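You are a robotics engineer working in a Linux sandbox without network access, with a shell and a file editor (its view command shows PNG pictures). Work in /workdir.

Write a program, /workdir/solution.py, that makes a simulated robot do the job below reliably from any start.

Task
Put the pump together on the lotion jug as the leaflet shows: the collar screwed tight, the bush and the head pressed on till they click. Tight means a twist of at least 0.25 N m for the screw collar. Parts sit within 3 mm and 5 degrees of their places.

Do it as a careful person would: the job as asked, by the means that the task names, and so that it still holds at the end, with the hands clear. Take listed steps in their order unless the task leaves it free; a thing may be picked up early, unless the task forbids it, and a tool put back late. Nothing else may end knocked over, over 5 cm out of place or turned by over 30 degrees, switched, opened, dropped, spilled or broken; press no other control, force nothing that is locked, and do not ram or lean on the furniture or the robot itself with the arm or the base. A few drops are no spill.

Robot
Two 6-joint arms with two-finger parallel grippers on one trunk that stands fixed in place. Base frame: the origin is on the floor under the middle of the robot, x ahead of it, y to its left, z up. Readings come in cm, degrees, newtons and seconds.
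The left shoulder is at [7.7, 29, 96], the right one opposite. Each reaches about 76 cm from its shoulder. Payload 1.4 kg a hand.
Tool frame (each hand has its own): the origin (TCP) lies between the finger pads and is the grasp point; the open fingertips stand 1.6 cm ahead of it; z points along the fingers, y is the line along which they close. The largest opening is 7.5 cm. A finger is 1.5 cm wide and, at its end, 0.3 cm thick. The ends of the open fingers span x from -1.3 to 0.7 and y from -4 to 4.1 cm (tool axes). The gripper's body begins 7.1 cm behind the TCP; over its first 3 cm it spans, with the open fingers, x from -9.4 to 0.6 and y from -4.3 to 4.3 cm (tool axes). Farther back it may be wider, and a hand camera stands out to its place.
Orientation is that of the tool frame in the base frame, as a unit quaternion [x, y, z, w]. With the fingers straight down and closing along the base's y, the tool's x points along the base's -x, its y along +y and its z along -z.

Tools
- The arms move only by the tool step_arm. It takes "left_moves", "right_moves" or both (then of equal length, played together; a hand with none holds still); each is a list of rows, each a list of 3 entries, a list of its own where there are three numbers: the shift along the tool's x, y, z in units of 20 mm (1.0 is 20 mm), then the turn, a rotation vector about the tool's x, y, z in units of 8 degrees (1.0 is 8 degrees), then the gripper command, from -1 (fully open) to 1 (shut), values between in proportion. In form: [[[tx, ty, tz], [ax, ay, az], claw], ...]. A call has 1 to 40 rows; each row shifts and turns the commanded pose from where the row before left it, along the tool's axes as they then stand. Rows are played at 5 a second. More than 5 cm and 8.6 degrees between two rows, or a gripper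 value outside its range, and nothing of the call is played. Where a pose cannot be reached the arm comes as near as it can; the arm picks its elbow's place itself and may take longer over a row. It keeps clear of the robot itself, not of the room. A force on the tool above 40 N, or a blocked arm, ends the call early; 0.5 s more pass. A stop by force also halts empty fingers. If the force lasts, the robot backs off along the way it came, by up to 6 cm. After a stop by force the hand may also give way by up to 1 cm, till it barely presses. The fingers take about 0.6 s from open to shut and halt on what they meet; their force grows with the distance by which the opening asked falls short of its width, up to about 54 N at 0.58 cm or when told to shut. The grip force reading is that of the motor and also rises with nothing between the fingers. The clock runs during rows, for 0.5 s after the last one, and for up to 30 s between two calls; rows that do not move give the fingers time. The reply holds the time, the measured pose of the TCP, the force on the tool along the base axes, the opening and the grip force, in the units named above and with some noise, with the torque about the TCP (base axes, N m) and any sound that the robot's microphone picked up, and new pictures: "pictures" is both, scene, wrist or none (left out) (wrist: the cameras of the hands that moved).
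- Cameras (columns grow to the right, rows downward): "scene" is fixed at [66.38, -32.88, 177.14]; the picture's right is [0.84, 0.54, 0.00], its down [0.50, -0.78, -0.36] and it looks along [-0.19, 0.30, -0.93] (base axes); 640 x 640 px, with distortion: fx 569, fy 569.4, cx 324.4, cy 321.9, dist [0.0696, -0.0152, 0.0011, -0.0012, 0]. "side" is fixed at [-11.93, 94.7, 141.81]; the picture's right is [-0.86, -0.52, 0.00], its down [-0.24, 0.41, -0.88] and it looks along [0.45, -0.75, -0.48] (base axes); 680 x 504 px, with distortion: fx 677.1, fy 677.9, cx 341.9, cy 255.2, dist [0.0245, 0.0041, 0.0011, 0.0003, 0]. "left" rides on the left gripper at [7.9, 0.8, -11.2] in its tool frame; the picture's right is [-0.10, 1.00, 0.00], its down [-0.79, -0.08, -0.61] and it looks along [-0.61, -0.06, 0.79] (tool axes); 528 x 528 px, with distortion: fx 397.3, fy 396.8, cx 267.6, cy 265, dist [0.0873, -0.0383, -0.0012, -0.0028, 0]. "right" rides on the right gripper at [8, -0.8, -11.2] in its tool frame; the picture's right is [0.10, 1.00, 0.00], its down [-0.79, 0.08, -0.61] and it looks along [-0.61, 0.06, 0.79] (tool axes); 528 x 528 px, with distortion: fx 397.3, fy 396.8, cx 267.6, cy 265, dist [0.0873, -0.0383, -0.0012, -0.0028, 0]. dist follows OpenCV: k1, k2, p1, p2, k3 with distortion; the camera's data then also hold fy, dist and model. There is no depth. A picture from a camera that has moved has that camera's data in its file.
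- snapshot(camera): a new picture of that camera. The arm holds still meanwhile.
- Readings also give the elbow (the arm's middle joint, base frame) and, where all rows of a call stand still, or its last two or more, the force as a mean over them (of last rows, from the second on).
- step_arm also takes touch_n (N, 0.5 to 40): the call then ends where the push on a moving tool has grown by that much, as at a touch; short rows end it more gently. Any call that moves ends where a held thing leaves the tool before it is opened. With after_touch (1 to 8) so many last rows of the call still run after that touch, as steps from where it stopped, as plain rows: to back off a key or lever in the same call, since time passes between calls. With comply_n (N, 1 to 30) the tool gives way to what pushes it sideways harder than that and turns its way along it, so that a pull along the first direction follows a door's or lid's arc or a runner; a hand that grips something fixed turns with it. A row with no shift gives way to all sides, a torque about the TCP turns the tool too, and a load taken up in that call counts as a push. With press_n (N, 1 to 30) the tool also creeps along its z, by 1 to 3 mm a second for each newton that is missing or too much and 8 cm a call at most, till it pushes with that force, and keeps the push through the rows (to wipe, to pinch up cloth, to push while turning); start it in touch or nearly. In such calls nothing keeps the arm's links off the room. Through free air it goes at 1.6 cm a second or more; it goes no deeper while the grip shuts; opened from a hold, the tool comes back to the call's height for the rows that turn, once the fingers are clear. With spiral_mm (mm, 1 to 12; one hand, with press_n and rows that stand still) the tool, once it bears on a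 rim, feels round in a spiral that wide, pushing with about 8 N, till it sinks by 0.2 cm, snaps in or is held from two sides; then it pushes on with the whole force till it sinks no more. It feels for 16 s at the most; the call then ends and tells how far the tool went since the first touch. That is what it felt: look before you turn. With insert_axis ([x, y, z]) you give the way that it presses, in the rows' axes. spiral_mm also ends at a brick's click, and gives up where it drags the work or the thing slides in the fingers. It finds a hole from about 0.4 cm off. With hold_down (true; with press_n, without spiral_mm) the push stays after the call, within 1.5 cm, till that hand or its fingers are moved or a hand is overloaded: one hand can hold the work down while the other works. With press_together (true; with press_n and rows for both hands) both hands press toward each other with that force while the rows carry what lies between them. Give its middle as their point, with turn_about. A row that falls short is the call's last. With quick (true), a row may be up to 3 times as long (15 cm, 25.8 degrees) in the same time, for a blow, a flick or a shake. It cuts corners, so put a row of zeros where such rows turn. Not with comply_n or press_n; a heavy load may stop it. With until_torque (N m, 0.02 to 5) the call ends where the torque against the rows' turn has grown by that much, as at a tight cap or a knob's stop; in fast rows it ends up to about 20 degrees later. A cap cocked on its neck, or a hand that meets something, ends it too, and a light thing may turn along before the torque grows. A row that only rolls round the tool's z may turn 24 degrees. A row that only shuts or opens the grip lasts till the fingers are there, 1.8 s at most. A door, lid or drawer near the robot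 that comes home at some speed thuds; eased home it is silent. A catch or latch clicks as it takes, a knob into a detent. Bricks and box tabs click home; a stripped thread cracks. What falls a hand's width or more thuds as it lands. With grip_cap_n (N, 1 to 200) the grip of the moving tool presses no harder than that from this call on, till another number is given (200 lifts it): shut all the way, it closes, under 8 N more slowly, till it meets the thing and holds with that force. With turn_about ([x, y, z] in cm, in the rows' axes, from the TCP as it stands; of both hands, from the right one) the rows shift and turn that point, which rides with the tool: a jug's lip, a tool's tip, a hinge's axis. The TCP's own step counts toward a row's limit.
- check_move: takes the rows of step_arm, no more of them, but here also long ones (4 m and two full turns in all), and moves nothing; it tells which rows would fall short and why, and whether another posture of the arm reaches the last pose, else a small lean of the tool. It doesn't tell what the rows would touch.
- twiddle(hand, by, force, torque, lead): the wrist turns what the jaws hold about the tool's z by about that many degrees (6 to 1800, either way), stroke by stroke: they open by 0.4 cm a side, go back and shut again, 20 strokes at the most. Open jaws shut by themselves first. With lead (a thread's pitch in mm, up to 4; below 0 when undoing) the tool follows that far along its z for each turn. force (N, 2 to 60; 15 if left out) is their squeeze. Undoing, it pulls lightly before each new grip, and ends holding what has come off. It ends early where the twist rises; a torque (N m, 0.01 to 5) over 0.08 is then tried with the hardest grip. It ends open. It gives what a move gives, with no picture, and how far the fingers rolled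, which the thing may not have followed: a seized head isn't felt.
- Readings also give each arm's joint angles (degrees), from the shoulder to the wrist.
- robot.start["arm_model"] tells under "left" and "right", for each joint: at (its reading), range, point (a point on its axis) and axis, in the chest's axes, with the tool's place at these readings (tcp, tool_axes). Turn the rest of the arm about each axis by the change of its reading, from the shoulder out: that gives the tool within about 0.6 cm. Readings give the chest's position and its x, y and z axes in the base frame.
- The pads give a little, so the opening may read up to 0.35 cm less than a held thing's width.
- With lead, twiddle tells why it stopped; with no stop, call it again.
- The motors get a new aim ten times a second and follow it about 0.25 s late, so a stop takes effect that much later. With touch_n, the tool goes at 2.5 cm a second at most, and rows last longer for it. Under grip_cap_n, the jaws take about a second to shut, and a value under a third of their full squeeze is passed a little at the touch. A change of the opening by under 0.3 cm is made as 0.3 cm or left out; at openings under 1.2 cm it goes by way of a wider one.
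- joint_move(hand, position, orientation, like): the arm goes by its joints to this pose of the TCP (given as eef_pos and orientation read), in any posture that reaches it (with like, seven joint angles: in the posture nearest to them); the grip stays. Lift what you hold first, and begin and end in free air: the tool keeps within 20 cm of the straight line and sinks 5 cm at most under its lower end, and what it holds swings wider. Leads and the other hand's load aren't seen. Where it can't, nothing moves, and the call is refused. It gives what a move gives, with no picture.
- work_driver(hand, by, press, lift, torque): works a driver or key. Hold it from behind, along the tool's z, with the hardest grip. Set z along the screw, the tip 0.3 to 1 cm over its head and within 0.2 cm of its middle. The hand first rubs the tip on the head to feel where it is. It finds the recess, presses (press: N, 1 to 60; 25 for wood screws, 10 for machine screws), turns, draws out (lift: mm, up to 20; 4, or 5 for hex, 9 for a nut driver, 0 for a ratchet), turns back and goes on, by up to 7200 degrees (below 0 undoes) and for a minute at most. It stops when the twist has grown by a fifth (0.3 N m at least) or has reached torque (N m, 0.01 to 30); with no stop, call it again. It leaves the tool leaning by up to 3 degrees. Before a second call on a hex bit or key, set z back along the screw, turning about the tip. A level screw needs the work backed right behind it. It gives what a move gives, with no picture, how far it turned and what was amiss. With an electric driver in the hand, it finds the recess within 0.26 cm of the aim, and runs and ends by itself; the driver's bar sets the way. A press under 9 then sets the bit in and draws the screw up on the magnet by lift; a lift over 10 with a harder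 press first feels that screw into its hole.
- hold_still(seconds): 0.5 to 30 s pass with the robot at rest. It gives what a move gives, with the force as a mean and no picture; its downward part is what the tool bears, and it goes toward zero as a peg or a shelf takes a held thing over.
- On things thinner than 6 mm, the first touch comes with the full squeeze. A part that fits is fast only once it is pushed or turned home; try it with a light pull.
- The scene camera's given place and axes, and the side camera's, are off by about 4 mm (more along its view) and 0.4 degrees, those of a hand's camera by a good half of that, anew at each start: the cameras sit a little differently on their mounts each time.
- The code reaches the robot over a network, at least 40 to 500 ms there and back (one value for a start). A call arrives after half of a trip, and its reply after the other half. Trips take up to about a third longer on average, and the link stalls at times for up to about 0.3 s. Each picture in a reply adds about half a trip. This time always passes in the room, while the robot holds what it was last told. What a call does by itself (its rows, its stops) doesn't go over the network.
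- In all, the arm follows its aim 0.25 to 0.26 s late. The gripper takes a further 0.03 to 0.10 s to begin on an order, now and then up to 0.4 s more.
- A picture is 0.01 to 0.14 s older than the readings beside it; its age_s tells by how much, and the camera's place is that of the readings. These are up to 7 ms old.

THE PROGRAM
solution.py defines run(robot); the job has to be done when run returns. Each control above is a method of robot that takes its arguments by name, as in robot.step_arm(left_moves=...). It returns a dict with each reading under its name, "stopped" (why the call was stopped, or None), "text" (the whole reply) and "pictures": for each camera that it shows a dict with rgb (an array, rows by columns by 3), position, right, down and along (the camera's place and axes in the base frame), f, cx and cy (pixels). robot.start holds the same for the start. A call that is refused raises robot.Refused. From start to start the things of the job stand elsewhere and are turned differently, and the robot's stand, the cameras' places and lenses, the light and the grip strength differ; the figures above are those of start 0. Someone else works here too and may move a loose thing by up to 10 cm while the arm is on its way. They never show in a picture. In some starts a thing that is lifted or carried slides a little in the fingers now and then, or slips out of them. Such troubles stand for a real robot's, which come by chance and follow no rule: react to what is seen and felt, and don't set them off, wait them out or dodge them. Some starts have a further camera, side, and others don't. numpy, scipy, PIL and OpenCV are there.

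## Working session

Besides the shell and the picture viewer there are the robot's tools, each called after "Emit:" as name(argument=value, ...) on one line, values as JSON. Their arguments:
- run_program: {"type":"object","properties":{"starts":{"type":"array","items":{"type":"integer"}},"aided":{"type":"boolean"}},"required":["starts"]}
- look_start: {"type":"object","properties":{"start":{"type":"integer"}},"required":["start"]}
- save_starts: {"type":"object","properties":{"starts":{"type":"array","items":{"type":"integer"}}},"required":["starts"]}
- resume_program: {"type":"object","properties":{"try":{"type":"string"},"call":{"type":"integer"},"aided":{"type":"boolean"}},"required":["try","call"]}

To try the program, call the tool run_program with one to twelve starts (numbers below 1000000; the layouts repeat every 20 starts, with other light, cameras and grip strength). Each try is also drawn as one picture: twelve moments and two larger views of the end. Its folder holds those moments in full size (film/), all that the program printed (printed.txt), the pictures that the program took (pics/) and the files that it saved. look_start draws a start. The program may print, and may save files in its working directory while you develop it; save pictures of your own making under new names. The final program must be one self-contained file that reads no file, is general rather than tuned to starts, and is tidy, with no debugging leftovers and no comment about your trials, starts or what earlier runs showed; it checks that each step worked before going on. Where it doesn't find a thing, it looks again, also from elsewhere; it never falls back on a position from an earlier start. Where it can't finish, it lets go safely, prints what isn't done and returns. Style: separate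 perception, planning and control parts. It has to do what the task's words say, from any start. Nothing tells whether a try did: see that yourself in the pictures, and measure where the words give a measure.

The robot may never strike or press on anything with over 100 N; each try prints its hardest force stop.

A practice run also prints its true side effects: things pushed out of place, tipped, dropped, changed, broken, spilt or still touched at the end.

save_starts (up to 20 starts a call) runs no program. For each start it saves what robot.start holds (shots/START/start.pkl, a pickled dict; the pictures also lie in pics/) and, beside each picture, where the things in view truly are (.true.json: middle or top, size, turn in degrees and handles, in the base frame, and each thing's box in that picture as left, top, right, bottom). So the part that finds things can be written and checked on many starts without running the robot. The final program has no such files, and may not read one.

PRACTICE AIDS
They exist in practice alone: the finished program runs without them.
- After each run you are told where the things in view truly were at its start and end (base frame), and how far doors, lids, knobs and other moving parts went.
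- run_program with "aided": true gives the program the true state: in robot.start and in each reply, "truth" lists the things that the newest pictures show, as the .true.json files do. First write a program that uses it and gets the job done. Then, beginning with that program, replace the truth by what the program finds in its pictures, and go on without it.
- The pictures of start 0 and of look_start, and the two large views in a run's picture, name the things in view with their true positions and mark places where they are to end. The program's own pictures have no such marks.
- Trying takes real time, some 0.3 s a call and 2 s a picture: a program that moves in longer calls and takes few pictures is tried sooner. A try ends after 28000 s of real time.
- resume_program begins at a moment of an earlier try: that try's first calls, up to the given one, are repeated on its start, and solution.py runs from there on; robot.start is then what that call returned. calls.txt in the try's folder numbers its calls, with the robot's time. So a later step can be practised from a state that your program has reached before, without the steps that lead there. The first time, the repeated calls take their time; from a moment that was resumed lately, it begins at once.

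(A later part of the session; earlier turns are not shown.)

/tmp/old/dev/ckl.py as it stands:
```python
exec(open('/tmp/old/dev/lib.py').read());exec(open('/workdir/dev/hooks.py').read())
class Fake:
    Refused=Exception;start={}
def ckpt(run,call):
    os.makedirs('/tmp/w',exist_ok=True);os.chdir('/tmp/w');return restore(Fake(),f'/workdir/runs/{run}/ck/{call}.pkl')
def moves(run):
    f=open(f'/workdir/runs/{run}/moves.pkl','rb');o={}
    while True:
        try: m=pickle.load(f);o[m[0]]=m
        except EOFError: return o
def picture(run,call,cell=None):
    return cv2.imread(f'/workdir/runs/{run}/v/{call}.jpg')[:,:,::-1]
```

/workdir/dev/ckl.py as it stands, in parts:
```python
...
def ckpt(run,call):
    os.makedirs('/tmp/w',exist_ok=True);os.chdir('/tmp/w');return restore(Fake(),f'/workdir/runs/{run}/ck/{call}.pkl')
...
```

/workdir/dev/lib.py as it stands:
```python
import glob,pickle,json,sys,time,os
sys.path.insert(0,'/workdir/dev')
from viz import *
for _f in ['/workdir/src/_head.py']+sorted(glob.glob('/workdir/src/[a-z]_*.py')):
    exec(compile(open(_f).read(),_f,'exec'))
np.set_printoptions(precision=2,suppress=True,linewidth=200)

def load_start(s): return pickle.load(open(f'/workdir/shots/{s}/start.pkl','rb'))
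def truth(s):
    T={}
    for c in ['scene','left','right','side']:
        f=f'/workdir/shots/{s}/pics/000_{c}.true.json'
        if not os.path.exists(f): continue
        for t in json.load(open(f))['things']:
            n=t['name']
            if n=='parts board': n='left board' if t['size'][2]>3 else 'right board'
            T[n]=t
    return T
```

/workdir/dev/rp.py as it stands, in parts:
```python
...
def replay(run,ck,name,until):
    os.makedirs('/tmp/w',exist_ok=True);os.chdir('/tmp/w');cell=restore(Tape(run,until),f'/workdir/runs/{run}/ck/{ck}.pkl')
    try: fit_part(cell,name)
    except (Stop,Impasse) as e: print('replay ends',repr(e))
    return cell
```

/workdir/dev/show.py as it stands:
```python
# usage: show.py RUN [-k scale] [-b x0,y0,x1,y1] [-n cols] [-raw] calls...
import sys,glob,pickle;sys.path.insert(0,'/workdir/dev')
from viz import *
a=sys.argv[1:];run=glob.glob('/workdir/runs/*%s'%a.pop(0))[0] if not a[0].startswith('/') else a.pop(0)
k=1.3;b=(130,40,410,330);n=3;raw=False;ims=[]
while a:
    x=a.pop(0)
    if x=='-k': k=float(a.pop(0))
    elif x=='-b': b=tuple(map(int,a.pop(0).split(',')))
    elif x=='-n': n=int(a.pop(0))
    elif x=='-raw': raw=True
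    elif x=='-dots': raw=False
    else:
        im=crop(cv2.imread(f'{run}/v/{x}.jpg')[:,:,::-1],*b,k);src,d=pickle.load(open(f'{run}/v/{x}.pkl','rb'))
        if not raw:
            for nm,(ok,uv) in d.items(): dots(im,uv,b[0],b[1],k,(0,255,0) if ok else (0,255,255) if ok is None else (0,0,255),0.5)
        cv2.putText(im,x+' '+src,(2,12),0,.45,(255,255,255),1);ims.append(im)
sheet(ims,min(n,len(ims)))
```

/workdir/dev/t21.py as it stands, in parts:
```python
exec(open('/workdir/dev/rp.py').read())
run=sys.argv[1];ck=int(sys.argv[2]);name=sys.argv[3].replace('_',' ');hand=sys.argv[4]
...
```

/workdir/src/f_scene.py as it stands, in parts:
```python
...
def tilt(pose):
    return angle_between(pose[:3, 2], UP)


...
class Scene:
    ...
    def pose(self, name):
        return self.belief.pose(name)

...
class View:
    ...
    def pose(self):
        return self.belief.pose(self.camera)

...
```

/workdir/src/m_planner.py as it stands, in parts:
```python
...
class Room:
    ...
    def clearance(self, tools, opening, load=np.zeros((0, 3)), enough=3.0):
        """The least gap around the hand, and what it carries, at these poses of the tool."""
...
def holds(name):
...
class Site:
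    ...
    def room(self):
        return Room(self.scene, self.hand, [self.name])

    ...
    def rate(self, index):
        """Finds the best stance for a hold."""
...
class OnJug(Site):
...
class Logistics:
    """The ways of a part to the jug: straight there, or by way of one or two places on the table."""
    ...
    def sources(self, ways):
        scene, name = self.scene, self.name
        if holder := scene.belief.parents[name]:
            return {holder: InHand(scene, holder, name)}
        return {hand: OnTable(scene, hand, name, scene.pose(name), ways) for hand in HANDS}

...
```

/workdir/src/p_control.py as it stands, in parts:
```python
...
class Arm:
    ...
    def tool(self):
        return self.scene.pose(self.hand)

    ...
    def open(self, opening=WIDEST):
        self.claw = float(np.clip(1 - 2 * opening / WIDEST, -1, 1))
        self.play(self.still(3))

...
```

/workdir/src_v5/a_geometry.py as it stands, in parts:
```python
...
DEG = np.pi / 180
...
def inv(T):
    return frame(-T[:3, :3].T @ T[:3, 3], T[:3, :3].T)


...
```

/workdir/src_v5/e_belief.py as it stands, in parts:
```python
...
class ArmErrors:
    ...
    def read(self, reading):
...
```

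Emit:
run_program(starts=[281,282,283,284,289,290,291,292,294,295,297,299])

```text
start 281: the program ran to its end; ended at 127 s after 48 calls; force stops 0; side effects: none; picture: runs/039_start281/film.png
truly, at the start (base frame, cm): neck gasket middle [45.5, 12.4, 75.7], turned -81.0 degrees; pump barrel middle [38.0, 27.2, 76.5], turned 72.0 degrees; steel ball middle [51.3, 31.7, 75.5], turned -58.0 degrees; pump spring middle [58.5, 29.9, 77.0], turned 47.0 degrees; pump piston middle [51.4, 8.1, 78.3], turned 15.0 degrees; blue ball middle [56.3, -46.8, 75.4], turned -99.0 degrees; lock clip middle [55.4, -37.9, 75.8], turned 166.0 degrees; guide bush middle [56.7, -30.4, 75.7], turned 63.0 degrees; screw collar middle [62.0, -24.9, 75.8], turned -103.0 degrees; pump head middle [45.5, -39.9, 76.2], turned 84.0 degrees; parts board middle [57.1, -37.4, 75.0], turned -104.0 degrees; parts board middle [51.3, 20.4, 76.1], turned -81.0 degrees
truly, at the end (base frame, cm): neck gasket middle [49.0, 21.9, 74.9], turned 13.0 degrees; pump barrel middle [38.4, 28.7, 76.5], turned 70.0 degrees; steel ball middle [51.3, 31.7, 75.5], turned -59.0 degrees; pump spring middle [58.5, 29.8, 77.0], turned 47.0 degrees; pump piston middle [51.3, 8.1, 78.3], turned 15.0 degrees; blue ball middle [56.3, -46.8, 75.4], turned -99.0 degrees; lock clip middle [55.4, -37.9, 75.8], turned 166.0 degrees; guide bush middle [56.7, -30.4, 75.7], turned 63.0 degrees; screw collar middle [62.0, -24.9, 75.8], turned -103.0 degrees; pump head middle [45.5, -39.9, 76.2], turned 84.0 degrees; parts board middle [57.1, -37.4, 75.0], turned -104.0 degrees; parts board middle [51.2, 20.3, 76.1], turned -81.0 degrees
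gasket: the gasket does not lie as it seemed to

start 282: the program ran to its end; ended at 1292 s after 606 calls; force stops 0; side effects: none; picture: runs/039_start282/film.png
truly, at the start (base frame, cm): neck gasket middle [28.4, 20.1, 75.7], turned -94.0 degrees; pump barrel middle [49.9, 37.2, 76.4], turned 31.0 degrees; steel ball middle [31.1, 30.6, 75.5], turned -147.0 degrees; pump spring middle [48.3, 28.7, 77.0], turned 16.0 degrees; pump piston middle [37.7, 27.1, 78.3], turned -4.0 degrees; blue ball middle [32.8, -26.8, 75.4], turned 0.0 degrees; lock clip middle [35.5, -32.3, 75.8], turned 159.0 degrees; guide bush middle [36.9, -11.2, 75.6], turned 178.0 degrees; screw collar middle [29.3, -18.8, 75.9], turned 73.0 degrees; pump head middle [44.2, -31.2, 76.2], turned 54.0 degrees; lotion jug middle [37.5, 2.0, 80.9], turned -90.0 degrees; parts board middle [35.9, 26.6, 76.1], turned -94.0 degrees; jug holder middle [37.5, 2.0, 75.5], turned -90.0 degrees; parts board middle [37.4, -26.0, 75.0], turned -97.0 degrees
truly, at the end (base frame, cm): neck gasket middle [37.5, 2.0, 86.7], turned -49.0 degrees; pump barrel middle [37.5, 2.0, 82.1], turned -7.0 degrees; steel ball middle [37.5, 2.0, 81.2], turned -153.0 degrees; pump spring middle [37.6, 1.9, 83.4], turned -28.0 degrees; pump piston middle [37.5, 1.9, 89.1], turned -55.0 degrees; blue ball middle [37.5, 2.0, 91.8], turned -106.0 degrees; lock clip middle [38.3, 1.9, 90.2], turned -94.0 degrees; guide bush middle [37.5, 2.0, 88.3], turned 171.0 degrees; screw collar middle [37.5, 2.0, 86.3], turned -49.0 degrees; pump head middle [35.7, 2.1, 92.6], turned -93.0 degrees; parts board middle [35.9, 26.6, 76.1], turned -94.0 degrees; parts board middle [37.4, -26.0, 75.0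], turned -97.0 degrees
clip: the clip met something on its way down
clip: the clip met something on its way down

start 283: the program ran to its end; ended at 1354 s after 555 calls; force stops 0; side effects: none; picture: runs/039_start283/film.png
truly, at the start (base frame, cm): neck gasket middle [38.2, 20.5, 75.7], turned -91.0 degrees; pump barrel middle [69.6, 33.1, 75.7], turned 173.0 degrees; steel ball middle [57.3, 38.2, 75.5], turned -23.0 degrees; pump spring middle [34.1, 31.2, 77.0], turned -96.0 degrees; pump piston middle [49.0, 37.7, 78.3], turned 34.0 degrees; blue ball middle [53.8, -35.6, 75.4], turned -73.0 degrees; lock clip middle [39.3, -39.7, 75.8], turned -52.0 degrees; guide bush middle [52.7, -18.2, 74.9], turned 100.0 degrees; screw collar middle [43.0, -26.7, 75.9], turned 25.0 degrees; pump head middle [50.1, -43.1, 76.2], turned -46.0 degrees; lotion jug middle [47.5, -3.0, 80.9], turned -90.0 degrees; parts board middle [45.3, 27.3, 76.1], turned -91.0 degrees; parts board middle [46.2, -34.3, 75.0], turned -88.0 degrees; jug holder middle [47.5, -3.0, 75.5], turned -90.0 degrees
truly, at the end (base frame, cm): neck gasket middle [47.5, -3.0, 86.7], turned -72.0 degrees; pump barrel middle [47.5, -3.0, 82.1], turned 84.0 degrees; steel ball middle [47.5, -3.0, 81.2], turned -82.0 degrees; pump spring middle [47.5, -3.1, 83.4], turned -80.0 degrees; pump piston middle [47.6, -3.0, 89.1], turned -22.0 degrees; blue ball middle [47.5, -3.0, 91.8], turned -51.0 degrees; lock clip middle [48.3, -3.1, 90.2], turned -93.0 degrees; guide bush middle [47.5, -3.0, 88.3], turned 93.0 degrees; screw collar middle [47.5, -3.0, 86.3], turned -134.0 degrees; pump head middle [45.7, -2.9, 92.6], turned -93.0 degrees; parts board middle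 [46.2, -34.3, 75.0], turned -88.0 degrees; parts board middle [45.3, 27.3, 76.1], turned -91.0 degrees
gasket: the gasket is not in the fingers as it was
gasket: the gasket does not sit right
clip: the clip met something on its way down

start 284: the program ran to its end; ended at 1147 s after 477 calls; force stops 0; side effects: none; picture: runs/039_start284/film.png
truly, at the start (base frame, cm): neck gasket middle [39.4, 22.2, 75.7], turned -101.0 degrees; pump barrel middle [60.7, 30.1, 76.4], turned -57.0 degrees; steel ball middle [34.6, 25.7, 75.5], turned 74.0 degrees; pump spring middle [40.6, 27.6, 77.0], turned -95.0 degrees; pump piston middle [46.0, 25.6, 78.3], turned 149.0 degrees; blue ball middle [39.8, -36.9, 75.4], turned -20.0 degrees; lock clip middle [48.3, -31.1, 75.8], turned -72.0 degrees; guide bush middle [54.6, -18.5, 75.7], turned 126.0 degrees; screw collar middle [61.5, -17.9, 75.6], turned 179.0 degrees; pump head middle [58.1, -34.6, 76.2], turned 42.0 degrees; parts board middle [48.7, -31.1, 75.0], turned -87.0 degrees; parts board middle [47.5, 27.8, 76.1], turned -101.0 degrees
truly, at the end (base frame, cm): neck gasket middle [47.5, 2.1, 86.7], turned -14.0 degrees; pump barrel middle [47.5, 2.0, 82.1], turned -24.0 degrees; steel ball middle [47.5, 2.0, 81.2], turned 47.0 degrees; pump spring middle [47.7, 2.0, 83.4], turned -114.0 degrees; pump piston middle [47.5, 2.0, 89.1], turned 130.0 degrees; blue ball middle [47.5, 2.0, 91.8], turned -43.0 degrees; lock clip middle [48.3, 2.0, 90.2], turned -93.0 degrees; guide bush middle [47.5, 2.0, 88.3], turned 153.0 degrees; screw collar middle [47.5, 2.0, 86.3], turned 9.0 degrees; pump head middle [45.6, 2.0, 92.6], turned -91.0 degrees; parts board middle [48.7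, -31.1, 75.0], turned -87.0 degrees; parts board middle [47.5, 27.8, 76.1], turned -100.0 degrees
head: the head met something on its way down

start 289: the program ran to its end; ended at 931 s after 464 calls; force stops 0; side effects: none; picture: runs/039_start289/film.png
truly, at the start (base frame, cm): neck gasket middle [38.5, 21.2, 75.7], turned -88.0 degrees; pump barrel middle [47.4, 25.2, 76.5], turned 97.0 degrees; steel ball middle [58.1, 14.9, 74.7], turned -51.0 degrees; pump spring middle [57.3, 22.4, 77.0], turned -113.0 degrees; pump piston middle [55.7, 32.4, 78.3], turned 180.0 degrees; blue ball middle [43.3, -38.1, 75.4], turned -124.0 degrees; lock clip middle [49.8, -32.3, 75.8], turned 170.0 degrees; guide bush middle [60.9, -20.2, 75.7], turned -107.0 degrees; screw collar middle [42.7, -23.1, 75.9], turned 149.0 degrees; pump head middle [50.1, -39.4, 76.2], turned -113.0 degrees; parts board middle [47.2, -29.0, 75.0], turned -96.0 degrees; parts board middle [45.3, 28.4, 76.1], turned -88.0 degrees
truly, at the end (base frame, cm): neck gasket middle [47.5, -2.9, 86.7], turned -41.0 degrees; pump barrel middle [47.5, -3.0, 82.1], turned 45.0 degrees; pump spring middle [47.5, -3.0, 83.4], turned -150.0 degrees; pump piston middle [47.6, -2.9, 89.1], turned 135.0 degrees; blue ball middle [47.6, -3.0, 91.8], turned -63.0 degrees; lock clip middle [48.3, -2.9, 90.2], turned -91.0 degrees; guide bush middle [47.5, -3.0, 88.3], turned -92.0 degrees; screw collar middle [47.5, -3.0, 86.3], turned -10.0 degrees; pump head middle [45.7, -2.9, 92.6], turned -92.0 degrees; parts board middle [45.3, 28.4, 76.1], turned -88.0 degrees; parts board middle [47.2, -29.0, 75.0], turned -96.0 degrees

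start 290: the program ran to its end; ended at 1092 s after 472 calls; force stops 0; side effects: none; picture: runs/039_start290/film.png
truly, at the start (base frame, cm): neck gasket middle [29.5, 18.5, 75.7], turned -100.0 degrees; pump barrel middle [47.0, 18.6, 76.4], turned 60.0 degrees; steel ball middle [40.5, 24.5, 75.5], turned 129.0 degrees; pump spring middle [43.6, 32.9, 77.0], turned 96.0 degrees; pump piston middle [44.6, 10.3, 78.3], turned 119.0 degrees; blue ball middle [34.5, -34.5, 75.4], turned 44.0 degrees; lock clip middle [34.1, -40.5, 75.8], turned -152.0 degrees; guide bush middle [27.1, -30.8, 75.7], turned -11.0 degrees; screw collar middle [30.8, -48.9, 75.9], turned 134.0 degrees; pump head middle [51.0, -42.9, 76.2], turned 136.0 degrees; lotion jug middle [37.5, -8.0, 80.9], turned -90.0 degrees; parts board middle [38.2, -36.9, 75.0], turned -86.0 degrees; jug holder middle [37.5, -8.0, 75.5], turned -90.0 degrees; parts board middle [37.6, 24.2, 76.1], turned -100.0 degrees
truly, at the end (base frame, cm): neck gasket middle [37.5, -8.0, 86.7], turned -36.0 degrees; pump barrel middle [37.6, -8.0, 82.1], turned -27.0 degrees; steel ball middle [37.6, -8.0, 81.2], turned 114.0 degrees; pump spring middle [37.6, -8.0, 83.4], turned 42.0 degrees; pump piston middle [37.6, -8.0, 89.1], turned 86.0 degrees; blue ball middle [37.6, -8.0, 91.8], turned 93.0 degrees; lock clip middle [38.3, -8.1, 90.2], turned -94.0 degrees; guide bush middle [37.6, -8.0, 88.3], turned 64.0 degrees; screw collar middle [37.5, -8.0, 86.3], turned 13.0 degrees; pump head middle [35.8, -7.9, 92.6], turned -93.0 degrees; parts board middle [38.1, -36.9, 75.0], turned -86.0 degrees; parts board middle [37.7, 25.2, 76.1], turned -98.0 degrees; lotion jug middle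 [37.5, -8.0, 80.9], turned -93.0 degrees; jug holder middle [37.5, -8.0, 75.5], turned -90.0 degrees
steel ball: the steel ball does not lie as it seemed to
bush: the bush is not where it was

start 291: the program ran to its end; ended at 1230 s after 577 calls; force stops 0; side effects: none; picture: runs/039_start291/film.png
truly, at the start (base frame, cm): neck gasket middle [47.3, 19.1, 75.7], turned -85.0 degrees; pump barrel middle [64.9, 14.9, 76.4], turned -143.0 degrees; steel ball middle [53.7, 12.7, 74.7], turned 162.0 degrees; pump spring middle [37.5, 32.3, 75.2], turned -74.0 degrees; pump piston middle [43.7, 32.2, 78.3], turned 109.0 degrees; blue ball middle [62.8, -39.5, 75.4], turned 171.0 degrees; lock clip middle [66.5, -34.4, 75.3], turned -7.0 degrees; guide bush middle [41.8, -17.9, 75.3], turned -86.0 degrees; screw collar middle [38.5, -39.6, 75.7], turned -4.0 degrees; pump head middle [53.1, -37.2, 76.2], turned 19.0 degrees; lotion jug middle [52.5, -3.0, 80.9], turned -90.0 degrees; jug holder middle [52.5, -3.0, 75.5], turned -90.0 degrees; parts board middle [52.5, -32.0, 75.0], turned -90.0 degrees; parts board middle [53.7, 26.6, 76.1], turned -85.0 degrees
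truly, at the end (base frame, cm): neck gasket middle [52.5, -3.0, 86.7], turned -35.0 degrees; pump barrel middle [52.5, -3.0, 82.1], turned 19.0 degrees; pump spring middle [52.5, -3.0, 83.4], turned 2.0 degrees; pump piston middle [52.5, -3.0, 89.1], turned 95.0 degrees; blue ball middle [52.4, -3.0, 91.8], turned -136.0 degrees; lock clip middle [53.3, -3.1, 90.2], turned -92.0 degrees; guide bush middle [52.5, -3.0, 88.3], turned -64.0 degrees; screw collar middle [52.5, -3.0, 86.3], turned 156.0 degrees; pump head middle [50.6, -2.9, 92.6], turned -93.0 degrees; parts board middle [52.5, -32.0, 75.0], turned -90.0 degrees; parts board middle [53.7, 26.6, 76.1], turned -85.0 degrees
bush: the bush does not lie as it seemed to
clip: the fingers did not shut on the clip
clip: the clip does not lie as it seemed to

start 292: the program ran to its end; ended at 1052 s after 504 calls; force stops 0; side effects: none; picture: runs/039_start292/film.png
truly, at the start (base frame, cm): neck gasket middle [41.2, 11.5, 75.7], turned -96.0 degrees; pump barrel middle [48.2, 20.6, 76.5], turned 64.0 degrees; steel ball middle [50.0, 14.4, 75.5], turned -95.0 degrees; pump spring middle [62.6, 2.4, 75.2], turned -108.0 degrees; pump piston middle [61.4, 28.0, 78.3], turned 124.0 degrees; blue ball middle [35.8, -43.7, 75.4], turned -63.0 degrees; lock clip middle [52.1, -33.4, 75.8], turned 80.0 degrees; guide bush middle [36.0, -26.5, 75.7], turned -35.0 degrees; screw collar middle [47.6, -24.6, 75.9], turned -170.0 degrees; pump head middle [45.3, -42.2, 76.2], turned 156.0 degrees; parts board middle [45.8, -36.5, 75.0], turned -93.0 degrees; parts board middle [48.9, 17.8, 76.1], turned -96.0 degrees
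truly, at the end (base frame, cm): neck gasket middle [47.4, -7.9, 86.7], turned -164.0 degrees; pump barrel middle [47.5, -8.0, 82.1], turned 18.0 degrees; pump spring middle [47.4, -7.9, 83.4], turned -10.0 degrees; pump piston middle [47.5, -7.9, 89.1], turned 82.0 degrees; blue ball middle [47.5, -7.9, 91.8], turned 0.0 degrees; lock clip middle [48.2, -7.9, 90.2], turned -93.0 degrees; guide bush middle [47.5, -8.0, 88.3], turned -8.0 degrees; screw collar middle [47.5, -8.0, 86.3], turned 20.0 degrees; pump head middle [45.7, -7.9, 92.6], turned -92.0 degrees; parts board middle [45.8, -36.5, 75.0], turned -93.0 degrees; parts board middle [48.8, 17.8, 76.1], turned -96.0 degrees
spring: the spring does not lie as it seemed to

start 294: the program ran to its end; ended at 1157 s after 467 calls; force stops 0; side effects: none; picture: runs/039_start294/film.png
truly, at the start (base frame, cm): neck gasket middle [37.3, 23.1, 75.7], turned -89.0 degrees; pump barrel middle [54.9, 31.6, 76.4], turned 128.0 degrees; steel ball middle [51.9, 19.0, 75.5], turned 115.0 degrees; pump spring middle [33.7, 34.5, 77.0], turned 42.0 degrees; pump piston middle [29.1, 13.0, 77.5], turned -168.0 degrees; blue ball middle [37.9, -27.5, 75.4], turned 165.0 degrees; lock clip middle [25.7, -31.2, 75.0], turned -77.0 degrees; guide bush middle [32.7, -21.3, 75.7], turned 140.0 degrees; screw collar middle [51.8, -26.3, 75.9], turned 121.0 degrees; pump head middle [51.6, -35.5, 76.2], turned 35.0 degrees; lotion jug middle [42.5, -3.0, 80.9], turned -90.0 degrees; jug holder middle [42.5, -3.0, 75.5], turned -90.0 degrees; parts board middle [41.4, -30.8, 75.0], turned -99.0 degrees; parts board middle [44.2, 30.2, 76.1], turned -89.0 degrees
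truly, at the end (base frame, cm): neck gasket middle [42.5, -3.0, 86.7], turned -48.0 degrees; pump barrel middle [42.5, -3.0, 82.1], turned 1.0 degrees; steel ball middle [42.5, -3.0, 81.2], turned 44.0 degrees; pump spring middle [42.5, -3.1, 83.4], turned -55.0 degrees; pump piston middle [42.5, -3.1, 89.1], turned 128.0 degrees; blue ball middle [42.5, -3.1, 91.8], turned 171.0 degrees; lock clip middle [43.2, -3.1, 90.2], turned -92.0 degrees; guide bush middle [42.5, -3.0, 88.3], turned 167.0 degrees; screw collar middle [42.5, -3.0, 86.3], turned -40.0 degrees; pump head middle [40.6, -3.0, 92.6], turned -93.0 degrees; parts board middle [41.4, -30.8, 75.0], turned -99.0 degrees; parts board middle [44.2, 30.2, 76.1], turned -89.0 degrees
piston: the piston does not lie as it seemed to

start 295: the program ran to its end; ended at 1096 s after 517 calls; force stops 0; side effects: none; picture: runs/039_start295/film.png
truly, at the start (base frame, cm): neck gasket middle [41.7, 18.0, 75.7], turned -94.0 degrees; pump barrel middle [62.6, 29.5, 76.4], turned 122.0 degrees; steel ball middle [59.9, 20.0, 75.5], turned -21.0 degrees; pump spring middle [46.2, 7.2, 76.2], turned -152.0 degrees; pump piston middle [43.3, 28.2, 78.3], turned -73.0 degrees; blue ball middle [51.9, -40.3, 75.4], turned 175.0 degrees; lock clip middle [54.8, -44.7, 75.8], turned 4.0 degrees; guide bush middle [44.0, -23.2, 75.7], turned -1.0 degrees; screw collar middle [56.0, -25.3, 75.9], turned -94.0 degrees; pump head middle [61.5, -45.2, 76.2], turned 18.0 degrees; lotion jug middle [47.5, -8.0, 80.9], turned -90.0 degrees; jug holder middle [47.5, -8.0, 75.5], turned -90.0 degrees; parts board middle [49.1, 24.6, 76.1], turned -94.0 degrees; parts board middle [53.5, -33.9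, 75.0], turned -94.0 degrees
truly, at the end (base frame, cm): neck gasket middle [47.5, -8.0, 86.7], turned -156.0 degrees; pump barrel middle [47.5, -8.0, 82.1], turned 44.0 degrees; pump spring middle [47.6, -8.0, 83.4], turned -173.0 degrees; pump piston middle [47.5, -8.0, 89.1], turned -86.0 degrees; blue ball middle [47.6, -8.0, 91.8], turned -141.0 degrees; lock clip middle [48.3, -8.1, 90.2], turned -92.0 degrees; guide bush middle [47.5, -8.0, 88.3], turned 16.0 degrees; screw collar middle [47.5, -8.0, 86.3], turned 96.0 degrees; pump head middle [45.7, -7.9, 92.6], turned -94.0 degrees; parts board middle [53.5, -33.9, 75.0], turned -94.0 degrees; parts board middle [49.1, 24.6, 76.1], turned -94.0 degrees

start 297: the program ran to its end; ended at 970 s after 465 calls; force stops 0; side effects: none; picture: runs/039_start297/film.png
truly, at the start (base frame, cm): neck gasket middle [33.1, 25.3, 75.7], turned -100.0 degrees; pump barrel middle [40.0, 33.8, 76.5], turned -18.0 degrees; steel ball middle [53.0, 17.4, 74.7], turned -32.0 degrees; pump spring middle [30.5, 34.4, 77.0], turned -170.0 degrees; pump piston middle [30.1, 39.7, 78.3], turned 9.0 degrees; blue ball middle [32.7, -35.0, 75.4], turned -111.0 degrees; lock clip middle [33.5, -30.9, 75.8], turned 115.0 degrees; guide bush middle [35.1, -12.0, 75.5], turned 31.0 degrees; screw collar middle [49.5, -19.8, 75.9], turned 18.0 degrees; pump head middle [53.7, -31.1, 76.2], turned -109.0 degrees; lotion jug middle [42.5, 2.0, 80.9], turned -90.0 degrees; jug holder middle [42.5, 2.0, 75.5], turned -90.0 degrees; parts board middle [41.2, 31.0, 76.1], turned -100.0 degrees; parts board middle [41.7, -25.9, 75.0], turned -84.0 degrees
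truly, at the end (base frame, cm): neck gasket middle [42.5, 2.0, 86.7], turned 154.0 degrees; pump barrel middle [42.5, 2.1, 82.1], turned 7.0 degrees; pump spring middle [42.4, 2.1, 83.4], turned 73.0 degrees; pump piston middle [42.5, 2.1, 89.1], turned -105.0 degrees; blue ball middle [42.5, 2.0, 91.8], turned -59.0 degrees; lock clip middle [43.2, 2.0, 90.2], turned -94.0 degrees; guide bush middle [42.5, 2.1, 88.3], turned 52.0 degrees; screw collar middle [42.5, 2.0, 86.3], turned -143.0 degrees; pump head middle [40.6, 2.2, 92.6], turned -93.0 degrees; parts board middle [41.2, 31.0, 76.1], turned -100.0 degrees; parts board middle [41.7, -25.9, 75.0], turned -84.0 degrees

start 299: the program ran to its end; ended at 1152 s after 473 calls; force stops 0; side effects: none; picture: runs/039_start299/film.png
truly, at the start (base frame, cm): neck gasket middle [44.4, 7.6, 75.7], turned -99.0 degrees; pump barrel middle [60.7, 5.0, 76.5], turned -43.0 degrees; steel ball middle [65.7, 24.8, 74.7], turned 11.0 degrees; pump spring middle [49.3, 12.7, 77.0], turned -65.0 degrees; pump piston middle [44.3, 19.8, 78.3], turned 106.0 degrees; blue ball middle [41.7, -49.2, 75.4], turned 26.0 degrees; lock clip middle [49.3, -46.1, 75.8], turned -100.0 degrees; guide bush middle [63.5, -28.7, 75.7], turned -14.0 degrees; screw collar middle [45.7, -31.4, 75.9], turned 84.0 degrees; pump head middle [60.1, -50.7, 76.2], turned -127.0 degrees; parts board middle [51.8, -41.0, 75.0], turned -89.0 degrees
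truly, at the end (base frame, cm): neck gasket middle [52.5, -12.9, 86.7], turned -156.0 degrees; pump barrel middle [52.6, -12.9, 82.1], turned -6.0 degrees; pump spring middle [52.7, -13.0, 83.4], turned -93.0 degrees; pump piston middle [52.6, -12.9, 89.1], turned 61.0 degrees; blue ball middle [52.5, -12.9, 91.8], turned 83.0 degrees; lock clip middle [53.3, -13.0, 90.2], turned -95.0 degrees; guide bush middle [52.6, -12.9, 88.3], turned 4.0 degrees; screw collar middle [52.5, -13.0, 86.3], turned -86.0 degrees; pump head middle [50.7, -12.9, 92.6], turned -92.0 degrees; parts board middle [51.8, -41.0, 75.0], turned -89.0 degrees
steel ball: the steel ball does not lie as it seemed to
```

```bash
cd /workdir; tail -40 runs/039_start281/log.txt | cut -c1-260; grep -h "END\|GIVE UP" runs/039_*/log.txt
```

```text
[8]   look left holder 0.74/0/56, left board 0.84/4/320, leaflet 0.88/5/155
[8]   found spring [58.4  29.67 77.05] tilt 0 support 0.61
[8]   found piston [51.25  7.93 78.29] tilt 0 support 0.74
[10]   look left holder 0.80/0/124, left board 0.77/3/320, jug? 0.41/0/10, spring 0.50/1/121, spring 0.52/0/117, piston 0.58/3/85, piston 0.63/0/81
[10]   found gasket [45.39 12.12 75.75] tilt 0 support 0.84
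[10]   found steel ball [51.01 31.33 75.5 ] tilt 0 support 0.77
[13]   look right holder 0.96/1/175, left board 0.83/7/320, leaflet 0.91/1/143, jug 0.79/3/320
[13]   look right holder 0.81/3/177, left board 0.83/1/320, right board? 0.25/0/8, leaflet 0.91/0/143, jug 0.79/1/320, gasket 0.74/0/103, piston 0.65/0/246
[15]   look right right board 0.86/2/318, leaflet 0.58/0/51, leaflet 0.95/3/52
[15]   found bush [ 56.64 -30.48  75.7 ] tilt 0 support 0.86
[15]   found collar [ 62.   -24.92  75.8 ] tilt 16 support 0.77
[15]   found blue ball [ 56.24 -46.89  75.4 ] tilt 0 support 0.88
[17]   look right right board 0.76/5/320, leaflet? 1.00/1/12, bush 0.75/0/201, collar 0.74/0/192
[17]   found clip [ 55.47 -37.25  75.78] tilt 0 support 0.83
[17]   found head [ 43.57 -39.82  76.22] tilt 0 support 0.83
[21]   look left holder 0.81/2/76, left board 0.71/5/320, gasket 0.80/0/242, steel ball 0.66/0/38, spring 0.47/0/320, spring 0.49/0/320, piston 0.60/1/117
[21]   found barrel [38.   27.12 76.51] tilt 84 support 0.89
[21] KNOWN ['gasket', 'barrel', 'steel ball', 'spring', 'piston', 'bush', 'collar', 'blue ball', 'clip', 'head']
[21] CHECKPOINT survey 21 real 157 cpu 33
[21] gasket OnJug l 2.3 -80/40>-30/40 h0.7 w0.6
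[21] CHECKPOINT before take gasket 21 real 173 cpu 36
[24]   look left holder 0.86/2/171, left board 0.78/10/320, right board? 0.81/0/74, leaflet 0.81/0/72, jug 0.57/2/203, jug 0.61/2/202, gasket 0.91/1/320, piston 0.65/1/181
[26]   look left holder 0.82/2/148, left board 0.74/8/298, right board? 0.82/1/61, leaflet 0.76/0/56, jug? 0.77/2/59, gasket 0.89/0/320, piston 0.67/1/169
[28]   look left holder 0.76/2/138, left board 0.68/6/261, right board? 0.71/1/43, leaflet 0.70/0/48, gasket 0.86/1/320, piston 0.65/0/142
[29] grasp error [ 0.05 -0.01  0.15  0.17 -0.05 -0.15]
[30] opening 0.62 0.60
[32]   look left holder 0.77/2/155, left board 0.61/6/298, right board? 0.83/1/74, leaflet 0.73/0/54, jug? 0.81/1/29, gasket 0.60/19/320, gasket 0.86/7/320, piston 0.60/1/225
[32] gasket OnTable l 1.2 ->-10/0 h0.3 w0.7
[32] CHECKPOINT before set_down gasket 32 real 191 cpu 39
[34]   look left left board 0.81/3/320, gasket 0.86/0/320, barrel 0.32/0/49, barrel 0.99/16/48, steel ball 0.55/1/71, steel ball 0.76/1/69, spring 0.57/5/320, spring 0.58/1/320, piston 0.53/2/44, piston 0.87/8/16
[36]   look left left board 0.82/4/278, gasket 0.85/0/320, barrel 0.88/1/184, steel ball 0.75/1/81, spring 0.68/2/320
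[40]   look left left board 0.80/6/320, gasket? 0.94/42/320, gasket? 0.82/32/305, barrel 0.92/1/55, steel ball 0.73/1/64, spring 0.60/3/320, piston? 0.46/1/111, piston? 0.54/2/64
[40] gasket OnJug l 1.4 0/15>-30/40 h0.7 w0.6
[40] CHECKPOINT before take gasket 40 real 209 cpu 40
[43]   look left left board 0.81/3/320, gasket? 0.94/44/320, gasket? 0.94/44/320, barrel 0.88/1/200, steel ball 0.77/0/61, spring 0.56/0/320, spring 0.55/0/320
[43]   found gasket [49.1  21.87 74.96] tilt 0 support 0.95
[43] SETBACK gasket the gasket does not lie as it seemed to
[45] gasket NONE
[45] GIVE UP there is no way to handle the gasket as it lies
[48] END ['gasket', 'barrel', 'steel ball', 'spring', 'piston', 'bush', 'collar', 'blue ball', 'clip', 'head'] real 215 cpu 42 sim 127.00
[45] GIVE UP there is no way to handle the gasket as it lies
[48] END ['gasket', 'barrel', 'steel ball', 'spring', 'piston', 'bush', 'collar', 'blue ball', 'clip', 'head'] real 215 cpu 42 sim 127.00
[606] END DONE real 1023 cpu 128 sim 1292.30
[555] END DONE real 980 cpu 115 sim 1353.40
[477] END DONE real 873 cpu 99 sim 1146.50
[464] END DONE real 778 cpu 96 sim 931.40
[472] END DONE real 829 cpu 98 sim 1091.40
[577] END DONE real 984 cpu 153 sim 1229.80
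[504] END DONE real 840 cpu 112 sim 1052.20
[467] END DONE real 853 cpu 98 sim 1156.50
[517] END DONE real 872 cpu 109 sim 1095.80
[465] END DONE real 792 cpu 95 sim 970.30
[473] END DONE real 887 cpu 109 sim 1152.00
```

```bash
cd /workdir; cat dev/ckl.py; cat dev/rp.py; python dev/show.py 039_start281 -n 3 -k 1 28 32 34 36 40 43
```

```text
exec(open('/workdir/dev/lib.py').read());exec(open('/workdir/dev/hooks.py').read())
class Fake:
    Refused=Exception;start={}
def ckpt(run,call):
    os.makedirs('/tmp/w',exist_ok=True);os.chdir('/tmp/w');return restore(Fake(),f'/workdir/runs/{run}/ck/{call}.pkl')
def moves(run):
    f=open(f'/workdir/runs/{run}/moves.pkl','rb');o={}
    while True:
        try: m=pickle.load(f);o[m[0]]=m
        except EOFError: return o
def picture(run,call,cell=None):
    return cv2.imread(f'/workdir/runs/{run}/v/{call}.jpg')[:,:,::-1]
# offline replay of a run's replies from a checkpoint: cell=replay(run,ck,name,until)
exec(open('/workdir/dev/ckl.py').read())
import re,ast,glob,json
class Stop(BaseException): pass
class Tape:
    Refused=type('R',(Exception,),{});start={}
    def __init__(s,run,until):
        s.lines={int(re.match(r'\[(\d+)\]',l)[1]):l for l in open(f'/workdir/runs/{run}/replies.txt',errors='replace') if l.startswith('[')}
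        s.pics=[p for p in sorted(glob.glob(f'/workdir/runs/{run}/pics/*.png'),key=lambda p:int(os.path.basename(p).split('_')[0])) if '/000_' not in p];s.until=until
    def step_arm(s,**k):
        n=Dev.calls+1
        if n>s.until or n not in s.lines: raise Stop(n)
        l=s.lines[n];l=l[l.index('}')+2:];r={'text':l,'stopped':None}
        for f in l.split(' | '):
            a,_,b=f.partition(': ')
            try: r[a]=ast.literal_eval(b.strip())
            except Exception:
                if a=='heard': r[a]=b.strip()
                elif a.startswith('stopped'): r['stopped']=f
        return r
    def snapshot(s,camera):
        n=Dev.calls+1
        if n>s.until or n in s.lines: raise Stop(n)
        p=s.pics[n-1-sum(c<n for c in s.lines)];assert camera in p,(n,camera,p)
        return {'pictures':{camera:dict(json.load(open(p[:-3]+'json')),rgb=cv2.imread(p)[:,:,::-1])}}
def replay(run,ck,name,until):
    os.makedirs('/tmp/w',exist_ok=True);os.chdir('/tmp/w');cell=restore(Tape(run,until),f'/workdir/runs/{run}/ck/{ck}.pkl')
    try: fit_part(cell,name)
    except (Stop,Impasse) as e: print('replay ends',repr(e))
    return cell
```

View /workdir/pics/v.png

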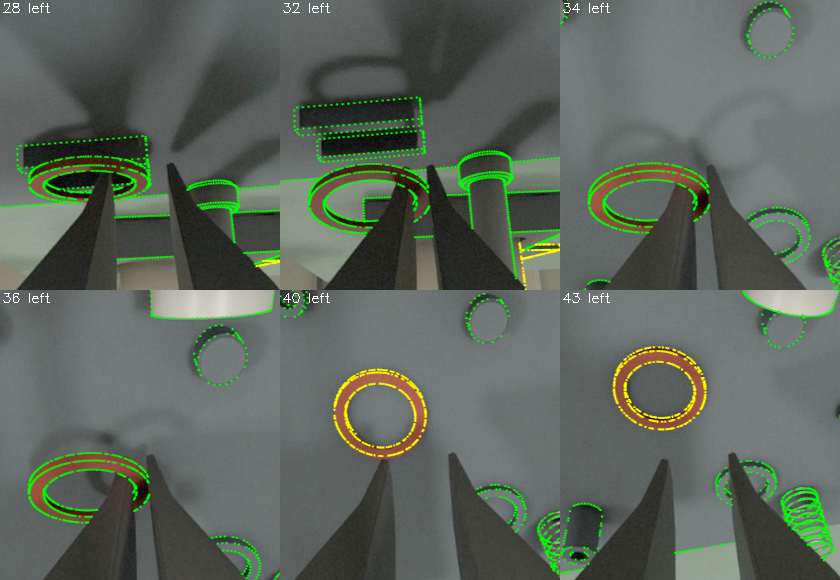

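```bash
cd /workdir; cat > /tmp/a.py <<'EOF'
exec(open('/workdir/dev/rp.py').read())
cell=ckpt('039_start281',32);s=cell.scene
h=s.belief.poses['gasket'];print(inv(h)); print('pose',s.pose('gasket'),tilt(s.pose('gasket'))/DEG)
w=Logistics(s,'gasket',1.5);src=w.sources(holds('gasket'))
j=OnJug(s,'left','gasket',src['left'].holds);print('onjug rough',j.costs, np.sort(j.rough[0])[:5])
if np.isfinite(j.costs[0]): j.rate(0);print(j.stances[0])
cell=replay('039_start281',40,'gasket',45);s=cell.scene
print(s.pose('gasket'))
w=Logistics(s,'gasket',1.5);src=w.sources(holds('gasket'))
H=holds('gasket');print(len(H))
for hand,site in src.items():
    j=OnJug(s,hand,'gasket',H)
    ok=np.where(np.isfinite(site.costs))[0];print(hand,len(ok))
    res=[]
    for k in ok:
        site.rate(k)
        if np.isfinite(j.costs[k]): j.rate(k)
        st=site.stances[k]
        res.append((site.costs[k]+H[k].cost+j.costs[k],site.costs[k],H[k].cost,j.costs[k],np.arccos(-st.tool[2,2])/DEG,st.tool[2,3],site.room.clearance(st.tool,st.opening)))
    for r in sorted(res)[:8]: print(np.array(r))
    for r in sorted(res,key=lambda r:r[1])[:4]: print('  ',np.array(r))
EOF
OMP_NUM_THREADS=1 python /tmp/a.py
```

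```text
[[-0.13  0.98  0.13  1.72]
 [ 0.9   0.17 -0.41  0.73]
 [-0.42  0.06 -0.9   0.51]
 [ 0.    0.    0.    1.  ]]
pose [[ 1.    0.    0.01 45.53]
 [-0.    0.96  0.26 12.35]
 [-0.01 -0.26  0.96 78.01]
 [ 0.    0.    0.    1.  ]] 15.365321678154947
onjug rough [inf] [inf inf inf inf inf]
gasket: the gasket does not lie as it seemed to
replay ends Impasse('there is no way to handle the gasket as it lies')
[[ 1.   -0.   -0.   49.1 ]
 [-0.    1.   -0.   21.87]
 [ 0.    0.    1.   74.96]
 [ 0.    0.    0.    1.  ]]
58
left 6
[  inf  7.63  0.93   inf 10.03 76.27 -0.22]
[  inf  7.72  0.93   inf 10.03 76.26 -0.22]
[  inf  8.88  0.93   inf 20.03 76.25 -0.27]
[  inf  8.97  0.93   inf 20.03 76.25 -0.27]
[  inf  9.16  0.46   inf  0.08 76.1  -0.29]
[  inf  9.2   0.46   inf  0.08 76.11 -0.28]
   [  inf  7.63  0.93   inf 10.03 76.27 -0.22]
   [  inf  7.72  0.93   inf 10.03 76.26 -0.22]
   [  inf  8.88  0.93   inf 20.03 76.25 -0.27]
   [  inf  8.97  0.93   inf 20.03 76.25 -0.27]
right 0
```

```bash
cd /workdir; grep -v "look" runs/039_start283/log.txt | sed -n 1,50p | cut -c1-200; grep -n "def resting_poses" -A28 src/g_finder.py; head -c 1500 dev/t22.py
```

```text
[6]   found bush [ 52.29 -18.29  74.9 ] tilt 0 support 0.78
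[6]   found collar [ 42.48 -26.81  75.95] tilt 0 support 0.84
[8]   found steel ball [57.26 38.06 75.5 ] tilt 0 support 0.76
[8]   found piston [48.86 37.58 78.3 ] tilt 0 support 0.72
[10]   found gasket [37.93 20.36 75.75] tilt 0 support 0.85
[10]   found spring [33.94 31.2  77.05] tilt 0 support 0.49
[15]   found blue ball [ 53.93 -35.55  75.4 ] tilt 0 support 0.83
[15]   found head [ 51.57 -41.84  76.22] tilt 0 support 0.86
[17]   found clip [ 38.78 -40.15  75.78] tilt 0 support 0.87
[21]   found barrel [69.84 33.17 75.7 ] tilt 84 support 0.77
[21] KNOWN ['gasket', 'barrel', 'steel ball', 'spring', 'piston', 'bush', 'collar', 'blue ball', 'clip', 'head']
[21] CHECKPOINT survey 21 real 143 cpu 25
[21] gasket OnJug l 1.8 -90/30>-40/30 h0.7 w0.6
[21] CHECKPOINT before take gasket 21 real 160 cpu 28
[29] grasp error [-0.07 -0.03  0.02 -0.13  0.04 -0.04]
[30] opening 0.62 0.60
[32] gasket OnJug l 0.3 ->-30/30 h0.4 w0.7
[32] CHECKPOINT before put_on gasket 32 real 178 cpu 30
[35] SETBACK gasket the gasket is not in the fingers as it was
[37] gasket OnJug l 0.8 ->-60/30 h0.4 w0.7
[37] CHECKPOINT before put_on gasket 37 real 189 cpu 31
[46] miss [-0.02 -0.02  0.  ] turn 0.07 height -0.73
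[50]   on jug gasket True ['0.94/320', '0.88/237']
[50] rests gasket height 0.04 miss [-0.24  0.4   0.  ] turn 0.10
[50] SETBACK gasket the gasket does not sit right
[52] gasket OnJug l 4.0 -60/30>-70/30 h0.6 w0.6
[52] CHECKPOINT before take gasket 52 real 228 cpu 39
[61] grasp error [ 0.21 -0.15  0.34 -0.35 -0.42 -0.  ]
[62] opening 0.68 0.60
[64] gasket OnJug l 0.8 ->-70/29 h0.4 w0.7
[64] CHECKPOINT before put_on gasket 64 real 242 cpu 40
[72] miss [ 0.01 -0.1   0.  ] turn 0.30 height -0.19
[76]   on jug gasket True ['0.93/320 0.92/320', '0.92/264 0.92/265']
[76] rests gasket height 0.01 miss [ 0.02 -0.05  0.  ] turn 0.09
[76] CHECKPOINT gasket 76 real 261 cpu 42
[76] barrel OnTable l 7.1 -9/49>-30/6 h0.0 w0.3
[76] CHECKPOINT before take barrel 76 real 266 cpu 46
[85] grasp error [-0.04 -0.16 -0.16 -0.04  0.25 -0.13]
[86] opening 0.23 0.30
[88] barrel OnTable l 4.8 ->-30/5 h0.0 w0.3
[88] CHECKPOINT before set_down barrel 88 real 289 cpu 49
[96] barrel OnJug l 3.1 60/4>-61/80 h3.4 w3.2
[96] CHECKPOINT before take barrel 96 real 303 cpu 50
[104] grasp error [ 0.01 -0.01 -0.01  0.1  -0.37  0.07]
[105] opening 3.07 3.20
[107] barrel OnJug l 2.4 ->-60/80 h4.0 w3.2
[107] CHECKPOINT before put_on barrel 107 real 314 cpu 51
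[115] miss [-0.17  0.25  0.  ] turn 0.43 height 0.14
[119] miss [-0.21  0.16  0.  ] turn 0.32 height 0.07
[123] miss [0.15 0.   0.  ] turn 0.56 height 0.01
69:def resting_poses(name):
70-    """The ways in which a part can lie on a level surface, with its middle over the origin."""
71-    part = PARTS[name]
72-    for down in part.rests:
73-        pose = frame(R=rot_between(down, -UP)) @ frame(-part.shape.centre)
74-        pose[2, 3] -= apply(pose, part.shape.corners)[:, 2].min()
75-        alike = part.form == "ball" or part.form == "round" and down in (UPRIGHT, UPSIDE_DOWN)
76-        for yaw in np.linspace(0, 2 * np.pi, 1 if alike else 12 + int(3 * part.shape.radius), endpoint=False):
77-            yield spin(yaw) @ pose
78-
79-
80-def guesses_at(view, name, spot):
81-    """Resting poses near a spot, each with how well it suits the picture's colours and lines."""
82-    shape, picture, back, eye = SHAPES[name], view.picture, inv(view.pose), view.pose[:3, 3]
83-    reach, floor = 0.5 * shape.radius + 0.2, float(view.scene.support(spot))
84-    shifts = np.array([(x, y, 0) for x, y in product(np.linspace(-reach, reach, 11), repeat=2)])
85-    moves = (shifts @ back[:3, :3].T)[:, None]
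86-    blur = 2 if reach / 5 * picture.focal[0] / size(spot - eye) < 3 else 4
87-    for rest in resting_poses(name):
88-        middle = eye + (spot - eye) * (floor + apply(rest, shape.centre)[2] - eye[2]) / (spot[2] - eye[2])
89-        pose = frame([*middle[:2], floor]) @ rest
90-        regions = [points[::len(points) // 50 + 1] for points in silhouette(shape, back @ pose)]
91-        if not all(map(len, regions)):
92-            continue
93-        inside, around = (view.likeness(name, picture.project(points + moves)).mean(1) for points in regions)
94-        if (inside - around).max() > 0.15 and len(outline := Outline(picture, shape, back @ pose, most=70)) > 10:
95-            pixels = picture.project(apply(back @ pose, outline.points) + moves)
96-            lines = line_score(view.relief(name), pixels, outline.seen_at(back @ pose)[1], outline.weights, blur)
97-            score = lines + inside - around
exec(open('/workdir/dev/ckl.py').read())
import re
for run,ck,name in (('034_start271',400,'clip'),('034_start271',418,'clip'),('034_start271',437,'clip'),('031_start251',443,'clip'),('034_start268',0,'head')):
    if not ck:
        ck=int(re.findall(r'CHECKPOINT clip (\d+)',open(f'/workdir/runs/{run}/log.txt').read())[0])
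    cell=ckpt(run,ck);cell.scene.mishaps.clear();t0=time.time();t=plan_move(cell.scene,name);print(run,ck,describe(t),t.hold.makeshift,'%.0fs'%(time.time()-t0))
cell=ckpt('034_start271',400);p=cell.scene.pose('clip');print(p)
print([(round(heading(np.cross((p@h.tool)[:3,1],UP))/DEG),round(h.width,1)) for h in makeshift_holds('clip',p)[::48]])
```

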